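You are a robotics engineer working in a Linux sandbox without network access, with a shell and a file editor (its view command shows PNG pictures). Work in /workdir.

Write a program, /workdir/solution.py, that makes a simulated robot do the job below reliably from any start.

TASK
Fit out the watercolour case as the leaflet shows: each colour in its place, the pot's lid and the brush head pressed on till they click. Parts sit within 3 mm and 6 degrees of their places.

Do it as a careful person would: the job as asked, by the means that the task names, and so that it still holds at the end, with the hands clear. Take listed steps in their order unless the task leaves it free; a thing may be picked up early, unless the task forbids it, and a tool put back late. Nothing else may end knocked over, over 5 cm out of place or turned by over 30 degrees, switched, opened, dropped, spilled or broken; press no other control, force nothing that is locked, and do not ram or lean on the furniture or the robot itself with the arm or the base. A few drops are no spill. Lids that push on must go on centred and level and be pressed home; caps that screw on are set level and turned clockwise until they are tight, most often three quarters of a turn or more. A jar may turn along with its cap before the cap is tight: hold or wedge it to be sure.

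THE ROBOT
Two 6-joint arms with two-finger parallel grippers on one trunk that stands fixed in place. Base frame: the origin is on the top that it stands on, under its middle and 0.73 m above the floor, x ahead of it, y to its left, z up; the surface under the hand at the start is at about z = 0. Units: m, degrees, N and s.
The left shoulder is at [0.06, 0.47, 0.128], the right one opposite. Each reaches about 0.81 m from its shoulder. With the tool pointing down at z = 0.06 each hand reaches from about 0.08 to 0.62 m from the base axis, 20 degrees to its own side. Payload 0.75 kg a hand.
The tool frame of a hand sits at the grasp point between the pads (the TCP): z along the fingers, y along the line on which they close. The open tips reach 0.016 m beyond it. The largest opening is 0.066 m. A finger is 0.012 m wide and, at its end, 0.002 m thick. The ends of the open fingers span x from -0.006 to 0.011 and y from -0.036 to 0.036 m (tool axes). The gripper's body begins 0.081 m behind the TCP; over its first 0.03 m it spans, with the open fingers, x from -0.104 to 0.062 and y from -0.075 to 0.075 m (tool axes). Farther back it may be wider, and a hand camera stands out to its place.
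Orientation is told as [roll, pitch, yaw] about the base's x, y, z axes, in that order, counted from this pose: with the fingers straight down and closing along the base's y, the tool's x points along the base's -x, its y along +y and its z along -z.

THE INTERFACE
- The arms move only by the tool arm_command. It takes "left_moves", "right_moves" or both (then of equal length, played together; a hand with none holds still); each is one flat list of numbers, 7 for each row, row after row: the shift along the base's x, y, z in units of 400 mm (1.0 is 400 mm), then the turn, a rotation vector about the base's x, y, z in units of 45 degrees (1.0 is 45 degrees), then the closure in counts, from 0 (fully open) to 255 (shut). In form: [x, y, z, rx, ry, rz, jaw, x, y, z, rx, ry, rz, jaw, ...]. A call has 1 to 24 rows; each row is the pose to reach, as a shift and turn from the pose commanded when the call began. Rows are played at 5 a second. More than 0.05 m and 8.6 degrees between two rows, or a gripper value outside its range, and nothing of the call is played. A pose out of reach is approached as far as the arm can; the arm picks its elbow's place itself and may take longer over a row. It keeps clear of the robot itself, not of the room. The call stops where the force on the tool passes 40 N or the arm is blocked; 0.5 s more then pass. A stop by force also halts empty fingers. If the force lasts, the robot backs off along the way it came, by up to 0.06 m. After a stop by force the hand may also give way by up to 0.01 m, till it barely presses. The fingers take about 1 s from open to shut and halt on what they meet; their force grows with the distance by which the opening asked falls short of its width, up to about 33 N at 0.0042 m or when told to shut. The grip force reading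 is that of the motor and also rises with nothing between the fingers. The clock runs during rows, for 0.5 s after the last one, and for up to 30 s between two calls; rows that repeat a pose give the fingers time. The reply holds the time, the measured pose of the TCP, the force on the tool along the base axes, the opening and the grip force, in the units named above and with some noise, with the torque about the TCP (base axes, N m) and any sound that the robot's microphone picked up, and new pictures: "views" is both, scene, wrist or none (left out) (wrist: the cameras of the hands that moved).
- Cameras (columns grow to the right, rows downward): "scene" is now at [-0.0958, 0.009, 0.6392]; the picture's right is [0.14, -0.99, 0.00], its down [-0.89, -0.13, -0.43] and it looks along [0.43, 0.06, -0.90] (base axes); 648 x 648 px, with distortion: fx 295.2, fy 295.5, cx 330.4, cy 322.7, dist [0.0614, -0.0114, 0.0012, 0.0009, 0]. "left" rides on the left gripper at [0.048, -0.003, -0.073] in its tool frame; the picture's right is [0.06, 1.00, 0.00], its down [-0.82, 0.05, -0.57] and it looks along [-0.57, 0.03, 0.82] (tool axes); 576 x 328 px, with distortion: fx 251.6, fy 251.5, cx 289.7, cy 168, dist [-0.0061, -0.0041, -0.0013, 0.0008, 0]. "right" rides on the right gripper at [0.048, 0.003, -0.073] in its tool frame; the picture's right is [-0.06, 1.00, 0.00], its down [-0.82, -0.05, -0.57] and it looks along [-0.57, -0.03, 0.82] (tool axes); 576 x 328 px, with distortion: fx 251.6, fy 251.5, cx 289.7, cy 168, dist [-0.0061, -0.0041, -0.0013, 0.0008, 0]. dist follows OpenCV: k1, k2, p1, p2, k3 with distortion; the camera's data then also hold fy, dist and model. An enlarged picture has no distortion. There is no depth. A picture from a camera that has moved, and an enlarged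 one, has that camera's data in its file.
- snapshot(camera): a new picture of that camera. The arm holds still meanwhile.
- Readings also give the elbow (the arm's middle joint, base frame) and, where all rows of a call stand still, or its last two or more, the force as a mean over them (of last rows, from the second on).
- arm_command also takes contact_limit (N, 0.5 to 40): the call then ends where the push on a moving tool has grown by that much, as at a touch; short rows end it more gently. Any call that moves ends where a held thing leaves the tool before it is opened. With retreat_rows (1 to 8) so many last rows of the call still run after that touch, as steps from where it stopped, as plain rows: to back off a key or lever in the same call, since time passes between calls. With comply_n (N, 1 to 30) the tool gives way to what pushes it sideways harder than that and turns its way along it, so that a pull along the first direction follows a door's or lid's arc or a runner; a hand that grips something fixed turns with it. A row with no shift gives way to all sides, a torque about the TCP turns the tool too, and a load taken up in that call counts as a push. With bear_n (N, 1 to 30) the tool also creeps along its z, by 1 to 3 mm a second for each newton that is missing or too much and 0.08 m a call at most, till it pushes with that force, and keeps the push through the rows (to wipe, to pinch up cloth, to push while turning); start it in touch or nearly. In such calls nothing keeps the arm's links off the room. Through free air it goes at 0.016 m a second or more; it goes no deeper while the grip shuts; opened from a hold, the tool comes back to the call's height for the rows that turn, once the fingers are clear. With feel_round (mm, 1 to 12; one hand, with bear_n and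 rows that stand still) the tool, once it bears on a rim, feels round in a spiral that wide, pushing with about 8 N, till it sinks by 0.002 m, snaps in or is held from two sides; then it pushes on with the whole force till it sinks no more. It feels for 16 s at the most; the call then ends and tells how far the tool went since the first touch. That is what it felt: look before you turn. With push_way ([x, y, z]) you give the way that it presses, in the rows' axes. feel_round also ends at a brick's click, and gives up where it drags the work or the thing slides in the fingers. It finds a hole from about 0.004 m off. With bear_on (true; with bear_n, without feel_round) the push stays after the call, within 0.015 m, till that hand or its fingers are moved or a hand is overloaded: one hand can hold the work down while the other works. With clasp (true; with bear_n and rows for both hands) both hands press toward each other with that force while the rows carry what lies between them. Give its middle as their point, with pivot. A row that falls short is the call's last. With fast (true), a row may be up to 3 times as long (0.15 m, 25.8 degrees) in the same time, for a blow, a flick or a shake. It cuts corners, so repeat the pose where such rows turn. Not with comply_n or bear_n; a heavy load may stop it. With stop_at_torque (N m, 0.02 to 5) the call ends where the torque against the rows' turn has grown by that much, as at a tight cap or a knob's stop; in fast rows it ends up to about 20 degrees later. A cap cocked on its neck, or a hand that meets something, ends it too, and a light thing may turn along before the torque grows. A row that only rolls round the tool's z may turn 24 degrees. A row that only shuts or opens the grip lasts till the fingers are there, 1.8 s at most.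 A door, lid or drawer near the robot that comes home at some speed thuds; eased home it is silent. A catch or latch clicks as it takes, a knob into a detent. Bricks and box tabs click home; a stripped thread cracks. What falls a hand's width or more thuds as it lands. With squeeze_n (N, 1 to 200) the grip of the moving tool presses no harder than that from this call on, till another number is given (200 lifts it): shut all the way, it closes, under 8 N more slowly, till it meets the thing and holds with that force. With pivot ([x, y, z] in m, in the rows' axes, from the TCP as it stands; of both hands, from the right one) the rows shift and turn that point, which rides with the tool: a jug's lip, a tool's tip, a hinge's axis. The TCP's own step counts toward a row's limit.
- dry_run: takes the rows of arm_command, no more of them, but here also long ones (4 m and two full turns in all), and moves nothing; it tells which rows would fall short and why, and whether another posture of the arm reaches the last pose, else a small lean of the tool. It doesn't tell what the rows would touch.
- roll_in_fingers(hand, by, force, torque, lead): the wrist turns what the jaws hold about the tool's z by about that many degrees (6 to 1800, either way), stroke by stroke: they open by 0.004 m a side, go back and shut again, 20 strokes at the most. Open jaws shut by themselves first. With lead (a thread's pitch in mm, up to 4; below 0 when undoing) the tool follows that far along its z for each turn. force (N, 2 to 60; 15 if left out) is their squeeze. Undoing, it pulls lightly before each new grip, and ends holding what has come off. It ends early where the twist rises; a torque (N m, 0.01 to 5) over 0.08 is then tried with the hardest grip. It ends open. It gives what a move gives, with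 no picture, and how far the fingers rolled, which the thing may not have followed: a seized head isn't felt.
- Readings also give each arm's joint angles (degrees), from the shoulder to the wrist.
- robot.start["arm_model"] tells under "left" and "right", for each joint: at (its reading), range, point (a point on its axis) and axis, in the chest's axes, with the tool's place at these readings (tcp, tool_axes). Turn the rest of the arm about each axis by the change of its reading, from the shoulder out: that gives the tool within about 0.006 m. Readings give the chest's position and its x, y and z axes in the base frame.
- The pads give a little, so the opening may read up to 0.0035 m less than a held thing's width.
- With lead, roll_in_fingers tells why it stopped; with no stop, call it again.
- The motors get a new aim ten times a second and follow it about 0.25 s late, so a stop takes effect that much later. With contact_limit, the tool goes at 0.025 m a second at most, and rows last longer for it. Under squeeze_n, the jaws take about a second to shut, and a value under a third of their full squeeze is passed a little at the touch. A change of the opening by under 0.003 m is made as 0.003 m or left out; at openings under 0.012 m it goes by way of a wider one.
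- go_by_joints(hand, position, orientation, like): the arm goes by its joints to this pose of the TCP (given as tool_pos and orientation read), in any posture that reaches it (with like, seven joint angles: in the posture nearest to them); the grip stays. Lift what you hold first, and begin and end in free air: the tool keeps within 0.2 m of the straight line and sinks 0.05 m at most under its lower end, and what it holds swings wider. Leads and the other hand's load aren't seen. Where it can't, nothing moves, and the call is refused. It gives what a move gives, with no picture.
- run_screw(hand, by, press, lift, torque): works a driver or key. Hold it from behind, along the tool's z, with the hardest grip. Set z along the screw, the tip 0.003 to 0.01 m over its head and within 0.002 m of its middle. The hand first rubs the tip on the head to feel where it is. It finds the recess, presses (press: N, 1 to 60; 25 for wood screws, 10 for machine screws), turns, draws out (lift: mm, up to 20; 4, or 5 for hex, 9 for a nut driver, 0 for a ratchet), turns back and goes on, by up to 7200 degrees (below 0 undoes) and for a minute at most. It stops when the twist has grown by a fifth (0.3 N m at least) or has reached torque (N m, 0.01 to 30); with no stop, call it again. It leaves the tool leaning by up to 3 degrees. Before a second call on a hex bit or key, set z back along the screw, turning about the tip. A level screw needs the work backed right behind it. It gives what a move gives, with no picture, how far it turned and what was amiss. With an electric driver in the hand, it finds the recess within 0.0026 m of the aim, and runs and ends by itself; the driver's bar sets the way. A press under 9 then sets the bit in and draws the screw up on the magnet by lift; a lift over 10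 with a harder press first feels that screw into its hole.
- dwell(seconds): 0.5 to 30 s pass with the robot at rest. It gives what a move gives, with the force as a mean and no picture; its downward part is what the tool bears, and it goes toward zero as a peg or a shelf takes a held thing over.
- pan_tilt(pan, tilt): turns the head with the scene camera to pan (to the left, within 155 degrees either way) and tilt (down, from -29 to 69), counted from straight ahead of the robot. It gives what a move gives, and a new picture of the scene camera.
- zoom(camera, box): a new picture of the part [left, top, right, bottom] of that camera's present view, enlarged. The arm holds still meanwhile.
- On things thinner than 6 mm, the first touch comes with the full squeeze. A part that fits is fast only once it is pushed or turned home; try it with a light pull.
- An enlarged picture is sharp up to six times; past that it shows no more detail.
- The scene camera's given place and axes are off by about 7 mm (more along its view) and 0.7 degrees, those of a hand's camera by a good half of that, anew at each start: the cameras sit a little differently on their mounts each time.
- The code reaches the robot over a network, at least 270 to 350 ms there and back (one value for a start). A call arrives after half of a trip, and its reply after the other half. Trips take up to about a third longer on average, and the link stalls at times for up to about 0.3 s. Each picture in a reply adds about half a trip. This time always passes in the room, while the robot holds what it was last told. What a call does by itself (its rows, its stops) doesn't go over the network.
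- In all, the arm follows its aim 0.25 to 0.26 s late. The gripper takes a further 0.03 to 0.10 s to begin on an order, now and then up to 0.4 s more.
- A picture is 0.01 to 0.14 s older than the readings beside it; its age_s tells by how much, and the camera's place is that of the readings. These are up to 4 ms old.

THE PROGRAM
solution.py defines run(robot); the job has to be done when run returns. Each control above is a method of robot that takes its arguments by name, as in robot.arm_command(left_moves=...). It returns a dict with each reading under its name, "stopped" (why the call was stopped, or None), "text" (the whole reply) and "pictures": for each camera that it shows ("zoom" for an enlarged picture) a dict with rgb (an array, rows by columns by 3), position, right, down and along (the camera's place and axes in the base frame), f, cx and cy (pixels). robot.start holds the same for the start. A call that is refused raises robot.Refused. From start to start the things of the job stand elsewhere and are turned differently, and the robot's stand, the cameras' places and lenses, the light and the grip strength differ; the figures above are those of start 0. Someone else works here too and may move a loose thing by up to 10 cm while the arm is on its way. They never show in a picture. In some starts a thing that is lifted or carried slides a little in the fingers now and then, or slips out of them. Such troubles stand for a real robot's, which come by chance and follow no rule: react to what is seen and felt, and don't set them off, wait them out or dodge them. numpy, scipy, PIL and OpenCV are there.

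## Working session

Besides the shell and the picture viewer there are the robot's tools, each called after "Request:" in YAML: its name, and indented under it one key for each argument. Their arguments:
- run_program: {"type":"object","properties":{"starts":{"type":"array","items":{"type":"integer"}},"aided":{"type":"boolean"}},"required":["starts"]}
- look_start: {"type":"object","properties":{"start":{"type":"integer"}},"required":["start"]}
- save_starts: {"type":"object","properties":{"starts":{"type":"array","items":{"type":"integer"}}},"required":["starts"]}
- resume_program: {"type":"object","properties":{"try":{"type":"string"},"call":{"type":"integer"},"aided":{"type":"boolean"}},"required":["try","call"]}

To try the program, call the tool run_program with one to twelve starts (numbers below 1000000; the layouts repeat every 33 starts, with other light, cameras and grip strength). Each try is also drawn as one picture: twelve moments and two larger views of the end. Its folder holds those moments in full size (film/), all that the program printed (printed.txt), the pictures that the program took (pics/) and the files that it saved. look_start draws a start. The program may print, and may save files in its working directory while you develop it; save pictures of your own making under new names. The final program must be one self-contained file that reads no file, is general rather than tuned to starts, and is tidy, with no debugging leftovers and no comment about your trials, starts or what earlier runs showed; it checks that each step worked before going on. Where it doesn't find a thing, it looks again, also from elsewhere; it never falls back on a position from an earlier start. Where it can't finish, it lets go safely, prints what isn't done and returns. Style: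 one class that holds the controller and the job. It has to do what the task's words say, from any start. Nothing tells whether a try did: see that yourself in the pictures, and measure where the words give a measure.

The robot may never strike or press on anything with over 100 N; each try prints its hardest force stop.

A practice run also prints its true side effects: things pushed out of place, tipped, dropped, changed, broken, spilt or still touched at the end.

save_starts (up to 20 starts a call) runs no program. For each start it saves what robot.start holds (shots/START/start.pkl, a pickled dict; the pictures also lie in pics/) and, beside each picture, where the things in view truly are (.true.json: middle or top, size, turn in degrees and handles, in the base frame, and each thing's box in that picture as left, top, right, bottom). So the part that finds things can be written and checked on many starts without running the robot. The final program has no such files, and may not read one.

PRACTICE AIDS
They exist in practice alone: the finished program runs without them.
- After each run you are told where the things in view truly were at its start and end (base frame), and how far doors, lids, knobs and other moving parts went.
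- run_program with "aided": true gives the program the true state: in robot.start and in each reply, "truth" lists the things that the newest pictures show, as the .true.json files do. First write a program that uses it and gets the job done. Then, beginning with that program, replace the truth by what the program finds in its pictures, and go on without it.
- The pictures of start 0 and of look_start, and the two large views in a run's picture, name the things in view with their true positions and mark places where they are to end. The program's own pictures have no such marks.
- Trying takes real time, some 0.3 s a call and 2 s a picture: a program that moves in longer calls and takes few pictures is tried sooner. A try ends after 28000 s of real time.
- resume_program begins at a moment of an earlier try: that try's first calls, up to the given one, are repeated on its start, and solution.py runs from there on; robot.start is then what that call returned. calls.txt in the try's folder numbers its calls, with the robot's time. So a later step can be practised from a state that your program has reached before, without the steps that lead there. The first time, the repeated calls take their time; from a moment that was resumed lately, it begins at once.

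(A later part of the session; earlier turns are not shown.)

```bash
cd /workdir && cat src/c_vision.py src/d_gripper.py
```

```text
# ---------------------------------------------------------------- pictures

def camera_pose(picture):
    axes = np.column_stack([picture["right"], picture["down"], picture["along"]])
    return rigid(Rotation.from_matrix(axes).as_matrix(), 1000 * np.array(picture["position"]))


def make_view(picture, pose):
    rgb = np.asarray(picture["rgb"], np.float32)
    return SimpleNamespace(rgb=rgb, smooth=cv2.GaussianBlur(rgb, (0, 0), 0.7), pose=pose,
                           f=picture["f"], centre=np.array([picture["cx"], picture["cy"]]),
                           free=np.ones(rgb.shape[:2], np.uint8), white=None)


def project(view, points):
    local = (points - view.pose[:3, 3]) @ view.pose[:3, :3]
    return view.f * local[..., :2] / np.maximum(local[..., 2:], 1) + view.centre


def sample(image, pixels):
    flat = pixels.reshape(-1, 2).astype(np.float32)
    padded = np.resize(flat, (len(flat) // 256 + 1, 256, 2))
    values = cv2.remap(image, padded, None, cv2.INTER_LINEAR, borderMode=cv2.BORDER_REPLICATE)
    return values.reshape(-1, 3)[:len(flat)].reshape(pixels.shape[:-1] + (3,))


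def in_sight(view, pixels):
    height, width = view.free.shape
    column, row = np.moveaxis(np.clip(pixels, 0, [width - 1, height - 1]).astype(int), -1, 0)
    inside = (column > 2) & (row > 2) & (column < width - 3) & (row < height - 3)
    return inside & (view.free[row, column] > 0)


def covered(points, eye, things):
    """Which points lie in or behind any of these things."""
    hidden = np.zeros(points.shape[:-1], bool)
    for thing in things:
        to_thing, half = inverse(thing.pose), thing.shape.half + [0.4, 0.4, -0.3]
        start = spin(to_thing, points) + to_thing[:3, 3]
        way = spin(to_thing, eye - points) + 1e-9
        ends = (-half - start) / way, (half - start) / way
        enter, leave = np.minimum(*ends).max(-1), np.maximum(*ends).min(-1)
        if thing.shape.is_round:
            nearest = -(start * way)[..., :2].sum(-1) / (way[..., :2] ** 2).sum(-1)
            closest = start + way * np.clip(nearest, np.maximum(enter, 0), leave)[..., None]
            leave = np.where(np.hypot(closest[..., 0], closest[..., 1]) < half[0], leave, -1)
        hidden |= np.maximum(enter, 0) < np.minimum(leave, 1)
    return hidden


def visible_edges(view, thing, others):
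    """World points, pixels, picture normals, weights and polarities of the edges in sight."""
    eye = view.pose[:3, 3]
    points, directions, weights = outline(thing.shape.edges, (inverse(thing.pose) @ view.pose)[:3, 3])
    points, directions = carry(thing.pose, points), spin(thing.pose, directions)
    pixels = project(view, points)
    tangents = unit(project(view, points + 0.1 * directions) - pixels)
    keep = (weights > 0) & in_sight(view, pixels)
    keep[keep] = ~covered(points[keep], eye, [other for other in others if other is not thing])
    normals = tangents[:, ::-1] * [-1, 1]
    return SimpleNamespace(points=points[keep], pixels=pixels[keep], normals=normals[keep],
                           weights=weights[keep], polarity=thing.shape.edges[keep, 16],
                           share=weights[keep].sum() / max(weights.sum(), 1e-9))


def seek_edges(view, edges, reach):
    """Offset along its normal (pixels) and strength of the picture's edge nearest to each point."""
    steps = np.arange(-reach - 2, reach + 3)
    normals = edges.normals[:, None, None]
    patch = (edges.pixels[:, None, None] + normals * steps[:, None, None]
             + normals[..., ::-1] * [1, -1] * np.array([-2, -0.7, 0.7, 2])[:, None])
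    profile = sample(view.smooth, patch).mean(2)
    change = (profile[:, 2:] - profile[:, :-2]) / 2
    strength = np.sqrt((change ** 2).mean(2))
    before, here, after = strength[:, :-2], strength[:, 1:-1], strength[:, 2:]
    peak = (here >= before) & (here > after)
    merit = peak * here / (here + 3) * np.exp(-0.5 * (steps[2:-2] / (0.6 * reach)) ** 2)
    merit *= np.where(change[:, 1:-1].sum(2) * edges.polarity[:, None] < 0, 0.3, 1)
    best = np.arange(len(merit)), merit.argmax(1)
    bend = np.minimum(before[best] - 2 * here[best] + after[best], -1e-6)
    offset = steps[2:-2][best[1]] + np.clip(0.5 * (before[best] - after[best]) / bend, -0.5, 0.5)
    return offset, here[best] * peak[best]


def pixels_per_mm(view, place):
    return view.f / max((place - view.pose[:3, 3]) @ view.pose[:3, 2], 1)


def leeway(lengths, degrees, axes=np.eye(4)):
    """Weights of a pose's prior, from the expected errors along and about the given axes."""
    spread = np.r_[np.broadcast_to(lengths, 3), DEG * np.broadcast_to(degrees, 3)]
    return np.kron(np.eye(2), axes[:3, :3].T) / spread[:, None]


def fit(view, priors, others=(), camera=None, reaches=(4, 3, 2, 2)):
    """Moves things, and the camera if it has a prior, till their edges lie on the picture's.

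    priors is a list of (thing, leeway); a thing whose leeway is None stays. Each thing gets
    .match, the share of its visible edges that were found, and .share, the share in sight.
    """
    things = [thing for thing, _ in priors]
    loose = [(item, prior, item.pose) for item, prior in [*priors, (view, camera)]
             if prior is not None]
    for reach in reaches:
        slopes, offsets, weights = [], [], []
        for thing in things:
            edges = visible_edges(view, thing, others)
            offset, strength = seek_edges(view, edges, reach)
            local = (edges.points - view.pose[:3, 3]) @ view.pose[:3, :3]
            pull = np.column_stack([edges.normals, -(edges.normals * local[:, :2]).sum(1) / local[:, 2]])
            pull = spin(view.pose, pull * view.f / local[:, 2:])
            slopes.append(np.hstack([
                np.hstack([pull, np.cross(edges.points - item.pose[:3, 3], pull)])
                * ((item is thing) - (item is view)) for item, _, _ in loose]))
            offsets.append(offset)
            weights.append(edges.weights * strength ** 2 / (strength ** 2 + 2))
        slopes, offsets, weights = np.vstack(slopes), np.hstack(offsets), np.hstack(weights)
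        held = np.zeros((slopes.shape[1],) * 2)
        for i, (_, prior, _) in enumerate(loose):
            held[6 * i:6 * i + 6, 6 * i:6 * i + 6] = prior.T @ prior
        drift = np.hstack([gap(item.pose, start) for item, _, start in loose])
        step = np.zeros(len(drift))
        for scale in (0.5 * reach, 0.3 * reach, 0.2 * reach, 0.2 * reach):
            robust = slopes.T * weights / (1 + ((offsets - slopes @ step) / scale) ** 2)
            step = np.linalg.solve(robust @ slopes + held, robust @ offsets - held @ drift)
        for i, (item, _, _) in enumerate(loose):
            item.pose = nudged(item.pose, step[6 * i:6 * i + 6])
    for thing in things:
        edges = visible_edges(view, thing, others)
        tolerance = 0.6 + 0.12 * pixels_per_mm(view, thing.pose[:3, 3])
        offset, strength = seek_edges(view, edges, 2)
        found = np.exp(-0.5 * (offset / tolerance) ** 2) * np.sqrt(strength ** 2 / (strength ** 2 + 9))
        dx, dy = (edges.pixels - project(view, thing.pose[:3, 3])).T
        sector = (np.arctan2(dy, dx) * 4 / np.pi + 4).astype(int)
        totals, hits = (np.bincount(sector, edges.weights * part) + 1e-9 for part in (1, found))
        all_round = np.exp(totals @ np.log(0.04 + 0.96 * hits / totals) / (totals.sum() + 1e-9))
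        thing.match = all_round * totals.sum() / (totals.sum() + 0.06 * thing.shape.edges[:, 15].sum())
        thing.share = edges.share


def colour_fit(view, model, poses, others=()):
    """How well (0 to 1) the picture has the model's colours at each pose, for each of the paints."""
    eye, skin = view.pose[:3, 3], model.skin
    if not len(skin):
        return np.ones((len(poses), 1))
    spots = skin[:, None, :3] + grid(*[np.linspace(-1, 1, 4)] * 2) @ skin[:, 3:9].reshape(-1, 2, 3)
    points = carry(poses, spots.reshape(-1, 3)).reshape(-1, *spots.shape)
    normals = spin(poses, np.cross(skin[:, 3:6], skin[:, 6:9]))
    pixels = project(view, points)
    facing = (unit(eye - points) * unit(normals)[:, :, None]).sum(-1)
    weights = ((facing - 0.2).clip(0) * np.linalg.norm(normals, axis=-1, keepdims=True)
               * in_sight(view, pixels) * ~covered(points, eye, others))
    painted = skin[:, 9:] == ANY_PAINT
    paints = np.array(list(PAINTS.values()))[:len(PAINTS) if painted.any() else 1]
    colours = np.where(painted, paints[:, None], skin[:, 9:])[:, None, :, None]
    seen = sample(view.smooth, pixels) / view.white
    level = (seen * unit(colours)).sum(-1)
    hue_error = np.sqrt(((seen ** 2).sum(-1) - level ** 2).clip(0)) / (0.05 + 0.06 * level)
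    upness, full = unit(normals)[..., 2:].clip(0), np.linalg.norm(colours, axis=-1)
    mean = (level * weights).sum(-1, keepdims=True) / (weights.sum(-1, keepdims=True) + 1e-9)
    mean = np.clip(mean, (0.25 + 0.45 * upness ** 2) * full, 1.4 * full)
    level_error = (level - mean) / (0.04 + mean * (0.3 - 0.22 * np.maximum(upness, painted[:, :1])))
    agreement = 1 / (1 + (hue_error ** 2 + level_error ** 2) ** 2 / 4)
    shares = weights / (weights.sum((1, 2), keepdims=True) + 1e-3)
    telling = 0.78 + 0.22 * (5 * shares[:, painted[:, 0]].sum((1, 2)) + ~painted.any()).clip(0, 1)
    return (telling * (agreement * shares).sum((2, 3))).T


def edge_maps(view, plane, cells, cell):
    """Edge strength (0 to 1) in eight directions on a square grid of a plane, 2 * cells + 1 wide."""
    fine = max(1, round(cell * pixels_per_mm(view, plane[:3, 3]) / 1.2))
    pitch, width = cell / fine, 2 * cells * fine + 1
    on_plane = np.array([[pitch, 0, -cells * cell], [0, pitch, -cells * cell], [0, 0, 0], [0, 0, 1]])
    lens = np.array([[view.f, 0, view.centre[0]], [0, view.f, view.centre[1]], [0, 0, 1]])
    warp = lens @ (inverse(view.pose) @ plane @ on_plane)[:3]
    image, free = (cv2.warpPerspective(source, warp, (width, width),
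                                       flags=cv2.INTER_LINEAR | cv2.WARP_INVERSE_MAP)
                   for source in (view.smooth, view.free))
    free = cv2.erode(free, np.ones((5, 5), np.uint8))
    dx, dy = cv2.Sobel(image, -1, 1, 0, scale=1 / 8), cv2.Sobel(image, -1, 0, 1, scale=1 / 8)
    mean = np.full((1, 3), 1 / 3, np.float32)
    xx, xy, yy = (cv2.blur(cv2.transform(a, mean), (3, 3)) for a in (dx * dx, dx * dy, dy * dy))
    maps = []
    for angle in np.arange(8) * np.pi / 8:
        cos, sin = float(np.cos(angle)), float(np.sin(angle))
        along = np.maximum(xx * cos ** 2 + 2 * xy * cos * sin + yy * sin ** 2, 0)
        clear = np.maximum(np.sqrt(np.maximum(xx + yy - along, 0)) - 1.3 * np.sqrt(along), 0)
        strength = np.where(free > 0, clear / (clear + 1.5), np.float32(0.2))
        maps.append(cv2.GaussianBlur(strength, (0, 0), 0.45 * fine)[::fine, ::fine])
    return np.array(maps)


def search(view, model, poses, plane, extent, cell, others=(), count=48):
    """Slides each pose within a plane, by up to extent either way, and scores its edges.

    Returns the best score at each shift, the number of the pose that has it, and the shifts.
    """
    eye = view.pose[:3, 3]
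    points, directions, weights = outline(model.edges, (inverse(poses) @ view.pose)[:, :3, 3])
    points, directions = carry(poses, points), spin(poses, directions)
    weights = weights * ~covered(points, eye, others)
    total = np.cumsum(weights + 1e-9, axis=1)
    marks = (np.arange(count) + 0.5) / count * total[:, -1:]
    chosen = np.arange(len(poses))[:, None], (total[:, None] < marks[..., None]).sum(2)
    source = (inverse(plane) @ view.pose)[:3, 3]
    spots = []
    for p in points[chosen], points[chosen] + 0.1 * directions[chosen]:
        ray = carry(inverse(plane), p) - source
        spots.append((source - ray * source[2] / ray[..., 2:])[..., :2] / cell)
    tangent = spots[1] - spots[0]
    sector = np.round(np.arctan2(tangent[..., 1], tangent[..., 0]) * 8 / np.pi).astype(int) % 8
    spot, slide = np.clip(np.round(spots[0]), -250, 250).astype(int), int(np.ceil(extent / cell))
    margin = np.abs(spot).max()
    maps = (1000 * edge_maps(view, plane, slide + margin, cell)).astype(np.uint16)
    span = 2 * slide + 1
    windows = sliding_window_view(maps, (span, span), axis=(1, 2))
    scores = np.array([windows[k, s[:, 1] + margin, s[:, 0] + margin].sum(0, dtype=np.uint16)
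                       for k, s in zip(sector, spot)])
    steps = cell * np.arange(-slide, slide + 1)
    shifts = steps[None, :, None] * plane[:3, 0] + steps[:, None, None] * plane[:3, 1]
    evidence = total[:, -1] / (total[:, -1] + 0.06 * model.edges[:, 15].sum())
    return scores * (evidence / (900 * count)).astype(np.float32)[:, None, None], shifts


def align(view, thing, extent, turns=((0, 0, 0),), depths=(0,), others=()):
    """Moves a thing across and along the line of sight, and by turns (degrees), to its best match."""
    place = thing.pose[:3, 3]
    ray = unit(place - view.pose[:3, 3])
    across = unit(np.cross(view.pose[:3, 1], ray))
    plane = rigid(np.column_stack([across, np.cross(ray, across), ray]), place)
    poses = all_pairs(shift(place + np.outer(depths, ray)), turn(turns, DEG) @ rigid(thing.pose[:3, :3]))
    cell = max(1.2 / pixels_per_mm(view, place), extent / 30)
    scores, shifts = search(view, thing.shape, poses, plane, extent, cell,
                            [other for other in others if other is not thing], 64)
    best = np.unravel_index(scores.argmax(), scores.shape)
    thing.pose = shift(shifts[best[1:]]) @ poses[best[0]]
    return scores[best]



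def best_of(things):
    return max(things, key=lambda thing: thing.score, default=None)


# ---------------------------------------------------------------- the gripper
# The tool frame used here lies between the fingertips: z along the fingers, y across them.

TIPS = shift((4.4, 0, 16.1))
DOWN = np.diag([-1.0, 1, -1, 1])
FULL_OPENING = 66.0
FRICTION = DEG * np.array([0.3, 0.55, 0.15, 0.06, 0.06, 0.25])
POSTURE = DEG * np.array([[-135, -95, 28, -125, 12, -166], [135, 62, 165, 125, 120, 166]])


def finger_corners(opening, depth):
    """Corners of both fingers' cross-sections this far behind the tips."""
    xs = -5 - 0.36 * min(depth, 55), 5 + 0.194 * depth
    ys = opening / 2 - 0.1 + 0.1 * depth, opening / 2 + 1.5 + 0.45 * min(depth, 65)
    return np.array([[[x, side * y, -depth] for x in xs for y in ys] for side in (1, -1)])


def finger_shape(opening):
    """The fingers' edges that the hand camera sees."""
    edges = []
    for tip, root in zip(finger_corners(opening, 0), finger_corners(opening, 28)):
        edges += [line(tip[0], tip[2], 6, (X, X))]
        edges += [line(tip[i], root[i], 12, (X, X)) for i in (0, 2, 3)]
    return shape("fingers", (0, 0, 0), edges)


def gripper_points(opening):
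    """Points on the fingers, the camera and the body, each with the room it needs (4th column)."""
    sections = np.vstack([finger_corners(opening, depth)
                          for depth in (0, 4, 8, 13, 19, 26, 35, 46, 60, 78)])
    points = np.vstack([
        sections.reshape(-1, 3), (sections[:, :2] + sections[:, 2:]).reshape(-1, 3) / 2,
        grid((30, 44, 58), (-22, 0, 22), [-87]),
        grid(np.linspace(-108, 58, 10), np.linspace(-75, 75, 9), [-97]),
        grid((-108, -25, 58), (-75, 0, 75), (-135, -180)), grid((-45, 45), (-45, 45), [-250])])
    return np.column_stack([points, np.minimum(-0.08 * points[:, 2], 12)])


def grasps(model):
    """Poses of the tool in a model's frame, with the width held and a cost for each."""
    sides = [0] if model.is_round else np.flatnonzero(model.half < FULL_OPENING / 2 - 5)
    found = []
    for side, way, angle, short in grid(sides, (1, -1), np.arange(0, 360, 7.5), (0, 2)):
        across = way * np.eye(3)[int(side)]
        towards = spin(turn(across, DEG * angle), -Z if side < 2 else X)
        axes = np.column_stack([np.cross(across, towards), across, towards])
        if way > 0 or not model.is_round:
            found.append((rigid(axes, model.grip * Z - short * towards), 2 * model.half[int(side)],
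                          0.4 * short + 0.5 * (model is BLOCK and side == 0)))
    return SimpleNamespace(**dict(zip(("poses", "widths", "costs"), map(np.array, zip(*found)))))


def symmetries(model, step=15):
    return turn(Z, DEG * np.arange(0, 360, step if model.is_round else 180))


def nearest_twin(model, pose, like):
    """Of the poses in which a model looks the same as at pose, the one nearest to like."""
    twins = pose @ symmetries(model, 0.25)
    return twins[(twins * like)[:, :3, :3].sum((1, 2)).argmax()]


def solid(size, pose, is_round=False):
    """An obstacle."""
    return SimpleNamespace(shape=SimpleNamespace(half=np.array(size) / 2, is_round=is_round), pose=pose)


def clearance(poses, points, obstacles):
    """For each pose, the least room that its points have to spare (40 mm at the most)."""
    room = np.full(len(poses), 40.0)
    world = carry(poses, points[:, :3]).astype(np.float32)
    low, high = world.min(1) - 52, world.max(1) + 52
    for obstacle in obstacles:
        place, half = obstacle.pose[:3, 3], obstacle.shape.half
        extent = np.abs(obstacle.pose[:3, :3]) @ half
        near = ((low < place + extent) & (high > place - extent)).all(1)
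        local = np.abs((world[near] - place) @ obstacle.pose[:3, :3])
        if obstacle.shape.is_round:
            local, half = np.dstack([np.hypot(local[..., 0], local[..., 1]), local[..., 2]]), half[1:]
        beyond = local - half
        distance = np.sqrt((beyond.clip(0) ** 2).sum(2)) + np.minimum(beyond.max(2), 0)
        room[near] = np.minimum(room[near], (distance - points[:, 3]).min(1, initial=40))
    return room
```

```bash
cd /workdir && cat src/e_job.py src/f_detect.py
```

```text
class Interrupted(Exception):
    """A move was stopped, or a thing was not where or how it was expected."""


class Job:
    """The robot's controller and the job."""

    def __init__(self, robot):
        self.robot = robot
        self.arms = [self.make_arm(name) for name in ("left", "right")]
        self.lenses = dict(robot.start["pictures"])
        self.scene_pose = None
        self.casts = {}
        self.board = self.case = None
        self.things, self.places = [], []
        self.grasps = {model.name: grasps(model) for model in PARTS}
        self.random = np.random.default_rng(0)

    # ------------------------------------------------------------ moving

    def make_arm(self, name):
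        start = self.robot.start
        arm = SimpleNamespace(name=name, jaw=0, sag=np.zeros(6), offsets=np.zeros(6), base=np.eye(4),
                              drift=np.eye(4), held=None, grasp=None, parked=False,
                              links=arm_links(start["arm_model"][name], start["chest position"]))
        self.read(arm, start)
        arm.aim = arm.q
        arm.stated_mount = inverse(forward(arm.links, arm.q)) @ camera_pose(start["pictures"][name])
        arm.mount = inverse(TIPS) @ arm.stated_mount
        return arm

    def read(self, arm, reply):
        rotation = Rotation.from_euler("xyz", reply[arm.name + "_orientation"], degrees=True)
        pose = rigid(rotation.as_matrix(), 1000 * np.array(reply[arm.name + "_tool_pos"])) @ DOWN
        arm.q = backward(arm.links, pose)
        arm.opening = 1000 * reply[arm.name + "_width"]
        arm.force = np.array(reply.get(arm.name + "_mean force", reply[arm.name + "_contact_force"]))

    def tool(self, arm, q=None):
        """Where the tool truly is, by the calibration, when the joints read q."""
        bare = forward(arm.links, (arm.q if q is None else q) + arm.offsets)
        return arm.drift @ arm.base @ bare @ TIPS

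    def joints(self, arm, tool):
        bare = inverse(arm.drift @ arm.base) @ tool @ inverse(TIPS)
        return backward(arm.links, bare) - arm.offsets

    def play(self, arm, aims, **options):
        """Plays these joint aims as rows, in as many calls as needed."""
        for first in range(0, len(aims), 24):
            part = aims[first:first + 24]
            start = forward(arm.links, arm.aim)
            rows = [[*(gap(pose, start) / np.repeat([400, 45 * DEG], 3)), arm.jaw]
                    for pose in forward(arm.links, part)]
            reply = self.robot.arm_command(**{arm.name + "_moves": np.ravel(rows).tolist()},
                                           views="none", **options)
            self.read(arm, reply)
            arm.aim = part[-1]
            if reply["stopped"]:
                arm.aim, arm.sag = arm.q, np.zeros(6)
                raise Interrupted(reply["stopped"])
        return reply

    def move(self, arm, path, pace=40, **options):
        """Moves through these joint angles at pace mm a row, allowing for sag and friction."""
        path, aims = np.vstack([arm.q, path]), [arm.aim]
        for start, goal in zip(path, path[1:]):
            heading = np.clip((goal - start) / (0.08 * DEG), -1, 1)
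            heading = np.where(np.abs(heading) < 0.4, 0, heading)
            aim = goal + arm.sag + FRICTION * heading
            poses = forward(arm.links, np.linspace(aims[-1], aim, 9))
            steps = np.array([gap(a, b) for a, b in zip(poses, poses[1:])]).reshape(8, 2, 3)
            count = int(8 * (np.linalg.norm(steps, axis=2) / [pace, 8 * DEG]).max()) + 1
            aims += [*np.linspace(aims[-1], aim, count + 1)[1:], aim]
        reply = self.play(arm, np.array(aims[1:]), **options)
        lag = arm.aim - arm.q
        arm.sag = np.where(np.abs(heading) == 1, lag - FRICTION * heading,
                           np.clip(arm.sag, lag - FRICTION, lag + FRICTION))
        return reply

    def reach(self, arm, pose, tolerance=1.0, pace=12):
        """Moves the tool straight to a pose, and again till it is there within the tolerance."""
        for _ in range(4):
            start = self.tool(arm)
            way = gap(pose, start)
            if max(np.linalg.norm(way[:3]), 60 * np.linalg.norm(way[3:])) < tolerance:
                break
            shares = np.linspace(0, 1, 2 + int(np.linalg.norm(way[:3]) / 40))[1:]
            self.move(arm, self.joints(arm, np.array([nudged(start, share * way) for share in shares])), pace)

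    def grip(self, arm, opening, **options):
        arm.jaw = float(np.clip(255 * (1 - opening / FULL_OPENING), 0, 255))
        self.play(arm, np.array([arm.aim] * 2), **options)

    def raised(self, arm, pose, height):
        """Joint angles for a tool pose lifted to a height, and drawn in where that is out of reach."""
        pose = shift(max(height - pose[2, 3], 0) * Z) @ pose
        inward = unit((arm.links.shoulder - pose[:3, 3]) * [1, 1, 0])
        q = self.joints(arm, shift(np.outer(np.arange(0, 200, 4), inward)) @ pose)
        return q[np.argmax(q[:, 2] > POSTURE[0, 2] - 4 * DEG)]

    def travel(self, arm, goal):
        """Takes the tool up, across and down to a pose, on the lowest way that is clear."""
        arm.drift, arm.parked = np.eye(4), False
        start, points = self.tool(arm), gripper_points(arm.opening)
        if arm.held:
            load = carry(inverse(arm.grasp), arm.held.shape.hull)
            points = np.vstack([points, np.column_stack([load, np.zeros(len(load))])])
        obstacles, routes = self.obstacles(arm.held), []
        for height in min(start[2, 3], goal[2, 3]) + np.arange(0, 240, 12):
            first, last = self.raised(arm, start, height), self.raised(arm, goal, height)
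            halfway = self.tool(arm, (first + last) / 2)
            inward = unit(([300, 0.6 * arm.links.shoulder[1], 0] - halfway[:3, 3]) * [1, 1, 0])
            for detour in (0, 120):
                route = [first, self.raised(arm, shift(detour * inward) @ halfway, height), last]
                poses = self.tool(arm, np.linspace(route[:2], route[1:], 25).reshape(-1, 6))
                room = min(clearance(poses, points, obstacles).min(), 16)
                routes.append((height + 0.3 * detour - 40 * room, route))
            if min(routes, key=lambda entry: entry[0])[0] < height - 40 * 16:
                break
        route = min(routes, key=lambda entry: entry[0])[1]
        path = [arm.q]
        for q in [*route, self.joints(arm, goal)]:
            if np.abs(q - path[-1]).max() > 0.05 * DEG:
                path.append(q)
        self.move(arm, path[1:] or path, 30 if arm.held else 45)

    def park(self, arm):
        """Takes the arm out of the scene camera's view, and anchors its commanded pose anew."""
        side = np.sign(arm.links.shoulder[1])
        pose = shift(arm.links.shoulder + [230, 110 * side, 130]) @ turn(Z, 25 * DEG * side) @ DOWN
        if self.case:
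            self.travel(arm, self.tool(arm, backward(arm.links, pose)))
        else:
            self.move(arm, backward(arm.links, pose))
        self.read(arm, self.robot.go_by_joints(hand=arm.name, position=(pose[:3, 3] / 1000).tolist(),
                                               orientation=[0, 0, float(25 * side)]))
        arm.aim = backward(arm.links, pose)
        arm.sag = arm.aim - arm.q
        arm.parked = True

    def make_room(self, worker):
        """Parks every arm but the one that is to work."""
        for arm in self.arms:
            if arm is not worker and not arm.parked:
                self.park(arm)

    # ------------------------------------------------------------ looking

    def zoom(self, camera, pose, points):
        """An enlarged picture from the camera, which stands at pose, that takes in these points."""
        lens = self.lenses[camera]
        size = np.array(lens["rgb"].shape[1::-1])
        local = carry(inverse(pose), points)
        local[:, 2] = np.maximum(local[:, 2], 0.5 * np.abs(local[:, :2]).max(1))
        matrix = np.array([[lens["f"], 0, lens["cx"]], [0, lens["f"], lens["cy"]], [0, 0, 1]])
        pixels = cv2.projectPoints(local, np.zeros(3), np.zeros(3), matrix,
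                                   np.array(lens.get("dist", np.zeros(5))))[0][:, 0]
        low, high = np.clip(pixels.min(0), 0, size), np.clip(pixels.max(0), 0, size)
        half = size / 2 * max(((high - low) / size).max(), 1 / 6)
        middle = np.clip((low + high) / 2, half, size - half)
        box = np.r_[middle - half, middle + half].round().astype(int).tolist()
        return self.robot.zoom(camera=camera, box=box)["pictures"]["zoom"]

    def scene_view(self, centre, half):
        corners = centre + grid((-1, 1), (-1, 1), (-1, 1)) * half
        return make_view(self.zoom("scene", self.scene_pose, corners), self.scene_pose)

    def hand_view(self, arm, points):
        picture = self.zoom(arm.name, self.tool(arm) @ arm.mount, points)
        arm.q = backward(arm.links, camera_pose(picture) @ inverse(arm.stated_mount))
        view = make_view(picture, self.tool(arm) @ arm.mount)
        sections = np.hstack([finger_corners(arm.opening, depth) for depth in (0, 70)])
        for finger in carry(self.tool(arm), sections):
            hull = cv2.convexHull(project(view, finger).round().astype(np.int32))
            cv2.fillConvexPoly(view.free, hull, 0)
        view.free = cv2.erode(view.free, np.ones((9, 9), np.uint8))
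        return view

    def find_case(self):
        """Finds the case and its board, and calibrates the scene camera on them."""
        self.scene_pose = camera_pose(self.robot.pan_tilt(pan=8, tilt=58)["pictures"]["scene"])
        middle = np.array([380, 60, 23.0])
        view = self.scene_view(middle, (220, 330, 0))
        poses = shift(middle) @ turn(Z, DEG * np.arange(-30, 31, 2))
        scores, shifts = search(view, CASE, poses, shift(middle), 200, 2.5, count=64)
        best = np.unravel_index(scores.argmax(), scores.shape)
        case = self.case = SimpleNamespace(shape=CASE, pose=shift(shifts[best[1:]]) @ poses[best[0]])
        level = leeway((50, 50, 0.01), (0.01, 0.01, 10))
        for half, lengths, degrees in (((170, 420, 0), 10, 1), ((105, 145, 12), 1, 0.05)):
            view = self.scene_view(case.pose[:3, 3], half)
            fit(view, [(case, level)], camera=leeway(lengths, degrees), reaches=(5, 4, 3, 2))
            if self.board is None:
                self.board = SimpleNamespace(shape=BOARD, pose=case.pose @ shift((0, 0, -17)))
                fit(view, [(case, level), (self.board, level)], camera=leeway(lengths, degrees),
                    reaches=(5, 4, 3, 2, 2))
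            self.scene_pose = view.pose
        self.things, self.places = [self.board, case], leaflet(case)
        self.balance(view, "scene")
        return case.match > 0.5


    # ------------------------------------------------------------ finding parts

    def supports(self):
        return [self.board, self.case] + [place.thing for place in self.places
                                          if place.thing and place.shape is CARRIER]

    def ground(self, points, margin=0.0):
        """Height of the table, the board, the case or a fitted carrier under these points."""
        height = np.zeros(points.shape[:-1])
        for thing in self.supports():
            local = spin(inverse(thing.pose), points - thing.pose[:3, 3])
            over = (np.abs(local[..., :2]) < thing.shape.half[:2] + margin).all(-1)
            height[over] = thing.pose[2, 3] + thing.shape.half[2]
        return height

    def balance(self, view, camera):
        """Works out how white looks in a view; the first one of a camera has to show the case."""
        if camera not in self.casts:
            top = carry(self.case.pose, grid((-88, -25, 30, 88), np.arange(-125, 126, 10), [11]))
            pixels = project(view, top)
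            cast = np.median(sample(view.smooth, pixels[in_sight(view, pixels)]), 0) / WOOD
            self.casts[camera] = cast / cast.mean()
        pixels = grid(*[np.linspace(5, size - 5, 16) for size in view.free.shape[::-1]])
        pixels = pixels[in_sight(view, pixels)]
        rays = spin(view.pose, np.column_stack([(pixels - view.centre) / view.f, np.ones(len(pixels))]))
        height = self.ground(view.pose[:3, 3] + rays * (12 - view.pose[2, 3]) / rays[:, 2:])
        colours = np.array([np.ones(3), SLATE, WOOD])[np.digitize(height, (6, 20))]
        ratios = sample(view.smooth, pixels) / self.casts[camera] / colours
        level = ratios.mean(1)
        plain = np.argsort(ratios.std(1) / (level + 1e-9))[:len(level) * 2 // 3]
        view.white = self.casts[camera] * np.percentile(level[plain], 70)
        rim = carry(self.board.pose, grid((-1, 1), (-1, 1), [1])[[0, 1, 3, 2, 0]] * BOARD.half)
        for a, b in zip(rim, rim[1:]):
            points = np.linspace(a, b, 80)
            points = points[(points - view.pose[:3, 3]) @ view.pose[:3, 2] > 40]
            cv2.polylines(view.free, [project(view, points).round().astype(np.int32)], False, 0, 6)
        return view

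    def settle(self, view, thing):
        """Slides a thing along its line of sight to where it rests best; returns the misfit."""
        place = thing.pose[:3, 3]
        ray = place - view.pose[:3, 3]
        hull = spin(thing.pose, thing.shape.hull)
        lows = np.arange(0, 46.0)
        places = place + np.outer((lows - hull[:, 2].min() - place[2]) / ray[2], ray)
        points = places[:, None] + hull
        sunk = (self.ground(points, -2) - points[..., 2]).max(1).clip(0)
        if lies_flat(thing.pose):
            misfit = sunk + (lows - self.ground(places, 1)).clip(0)
        else:
            clear = points[..., 2] - self.ground(points, 2)
            raised = hull[:, 2] > hull[:, 2].min() + 8
            misfit = sunk + clear.min(1).clip(0) + 0.6 * clear[:, raised].min(1).clip(0)
        thing.pose = rigid(thing.pose[:3, :3], places[np.argmin(misfit - 0.001 * lows)])
        return misfit.min()

    def candidates(self, view, model, centre, extent):
        """Spots at which the picture may show this model, each with a merit and some rough poses."""
        cell = 3.0 if model is CARRIER else 2.0
        poses = attitudes(model, cell)
        upright = poses[:, 2, 2] > 0.999
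        blocks = int(np.ceil(extent * max(model.half[2], 7) / view.pose[2, 3] / cell / 0.9))
        spots = []
        for offset in grid(*[(np.arange(blocks) * 2 + 1 - blocks) * extent / blocks] * 2):
            middle = np.r_[centre[:2] + offset, 8 + model.half[2]]
            scores, shifts = search(view, model, shift(middle) @ poses, shift(middle),
                                    extent / blocks + cell, cell)
            scores[upright] *= 1.1
            best = scores.max(0)
            for i, j in np.argwhere((best == cv2.dilate(best, np.ones((7, 7)))) & (best > 0.36)):
                near = np.s_[max(i - 3, 0):i + 4, max(j - 3, 0):j + 4]
                local = scores[(slice(None), *near)].reshape(len(poses), -1)
                top = np.r_[np.argmax(local.max(1) * upright), np.argsort(-local.max(1))[:32]]
                rough = shift(middle + shifts[near].reshape(-1, 3)[local[top].argmax(1)]) @ poses[top]
                merit = local[top].max(1) * colour_fit(view, model, rough).max(1)
                chosen = np.unique(np.r_[0, 1 + np.argsort(-merit[1:])[:5]])
                spots.append(SimpleNamespace(view=view, merit=merit.max(), place=rough[merit.argmax(), :3, 3],
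                                             poses=rough[chosen[merit[chosen] > 0.7 * merit.max()]]))
        return [spot for spot in spots if spot.merit > 0.25]

    def examine(self, view, model, pose, others, extent=3):
        """Refines a rough pose, and rates (.score) how well the picture shows the model there."""
        thing = SimpleNamespace(shape=model, pose=pose, view=view)
        scale = pixels_per_mm(view, pose[:3, 3])
        if lies_flat(pose):
            prior, turns = leeway((5, 5, 1), (0.7, 0.7, 10)), grid([0], [0], (-6, -3, 0, 3, 6))
        else:
            step = min(5, 100 / model.half.max())
            prior, turns = leeway((5, 5, 1.5), 10), step * grid(*[range(-2, 3)] * 3)
        self.settle(view, thing)
        align(view, thing, extent, turns, others=others)
        fit(view, [(thing, prior)], others, reaches=(round(1.5 + scale), 3, 2))
        misfit = self.settle(view, thing)
        fit(view, [(thing, prior)], others, reaches=(3, 2, 2))
        thing.paints = colour_fit(view, model, thing.pose[None], others)[0]
        thing.misfit = misfit
        thing.score = (thing.match * thing.paints.max() * min(1, thing.share + 0.3) - 0.03 * misfit
                       + 0.06 * (pose[2, 2] > 0.999) - 0.04 * (pose[2, 2] < -0.1))
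        return thing

    def off_limits(self, place):
        """Whether a place belongs to the leaflet or to the neighbour's work."""
        x, y, _ = carry(inverse(self.case.pose), place[None])[0]
        return not -428 < y < 505 or (x > 195 and abs(y) < 235)

    def detect(self, spots, model, count):
        """The things of this model at these spots that don't overlap any other, the best first."""
        def overlaps(view, place, things):
            eye = view.pose[:3, 3]
            loose = [thing for thing in things if all(thing is not s for s in self.supports())]
            return covered(place[None] + 10 * unit(place - eye), eye, loose)[0]

        examined, kept = [], []
        for spot in sorted(spots, key=lambda spot: -spot.merit):
            sure = [thing for thing in examined if thing.score > model.sure]
            if len(examined) > 4 * count + 3 or (len(sure) >= count and len(examined) > count + 1):
                break
            if self.off_limits(spot.place) or overlaps(spot.view, spot.place, self.things + sure):
                continue
            thing = best_of(self.examine(spot.view, model, pose, self.things) for pose in spot.poses)
            variants = [] if lies_flat(thing.pose) else [levelled(thing.pose)]
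            if model is CARRIER:
                variants += [thing.pose @ shift(way * CELL_PITCH * X) for way in (1, -1)]
            examined.append(best_of([thing] + [self.examine(spot.view, model, pose, self.things)
                                               for pose in variants]))
        for thing in sorted(examined, key=lambda thing: -thing.score):
            if thing.score > 0.3 and not overlaps(thing.view, thing.pose[:3, 3], kept):
                kept.append(thing)
        return kept

    def missing(self, model):
        """How many things of this model are still to be found."""
        wanted = max(1, sum(place.shape is model for place in self.places))
        return wanted - sum(thing.shape is model for thing in self.things)

    def collect(self, tiles, extent):
        """Adds the missing things that these (view, centre) pairs surely show; returns the doubtful."""
        doubtful = []
        for model in PARTS:
            count = self.missing(model)
            if count:
                spots = [spot for view, centre in tiles
                         for spot in self.candidates(view, model, centre, extent)]
                found = self.detect(spots, model, count)
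                sure = [thing for thing in found[:count] if thing.score > model.sure]
                self.things += sure
                doubtful += found[len(sure):]
        return sorted(doubtful, key=lambda thing: -thing.score)

    def inspect(self, point, distance=210):
        """Looks for the missing things around a point, from the side that the scene camera misses."""
        away, choices = unit((point - self.scene_pose[:3, 3]) * [1, 1, 0]), []
        for arm in self.arms:
            tools = self.viewpoints(arm, point, distance)
            sides = unit((tools @ arm.mount)[:, :3, 3] - point) @ away
            choices += zip(self.strain(arm, tools) + 8 * np.abs(sides - 0.4), [arm] * len(tools), tools)
        if choices:
            _, arm, tool = min(choices, key=lambda choice: choice[0])
            self.make_room(arm)
            self.grip(arm, FULL_OPENING)
            self.travel(arm, tool)
            view = self.hand_view(arm, point + 0.45 * distance * grid((-1, 1), (-1, 1), [0]))
            self.collect([(self.balance(view, arm.name), point)], 0.35 * distance)

    def survey(self):
        """Finds all parts that are not in their places: by the scene camera, then by the hands'."""
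        self.make_room(None)
        self.things = [self.board, self.case] + [place.thing for place in self.places if place.thing]
        centres = carry(self.case.pose, grid((-135, 135), (-300, -30, 240, 430), [-8]))
        doubtful = self.collect([(self.balance(self.scene_view(centre, (165, 165, 0)), "scene"), centre)
                                 for centre in centres], 135)
        sweep = carry(self.case.pose, grid((-190, -60, 60, 180), np.arange(460, -400, -120), [-8]))
        hints = [(thing.shape, thing.pose[:3, 3]) for thing in doubtful[:12]]
        for model, point in hints + [(None, point) for point in sweep]:
            if any(self.missing(part) for part in PARTS if (model is None or model is part) and part is not STAND):
                self.inspect(point, 260 if model is None or model is CARRIER else 190)
```

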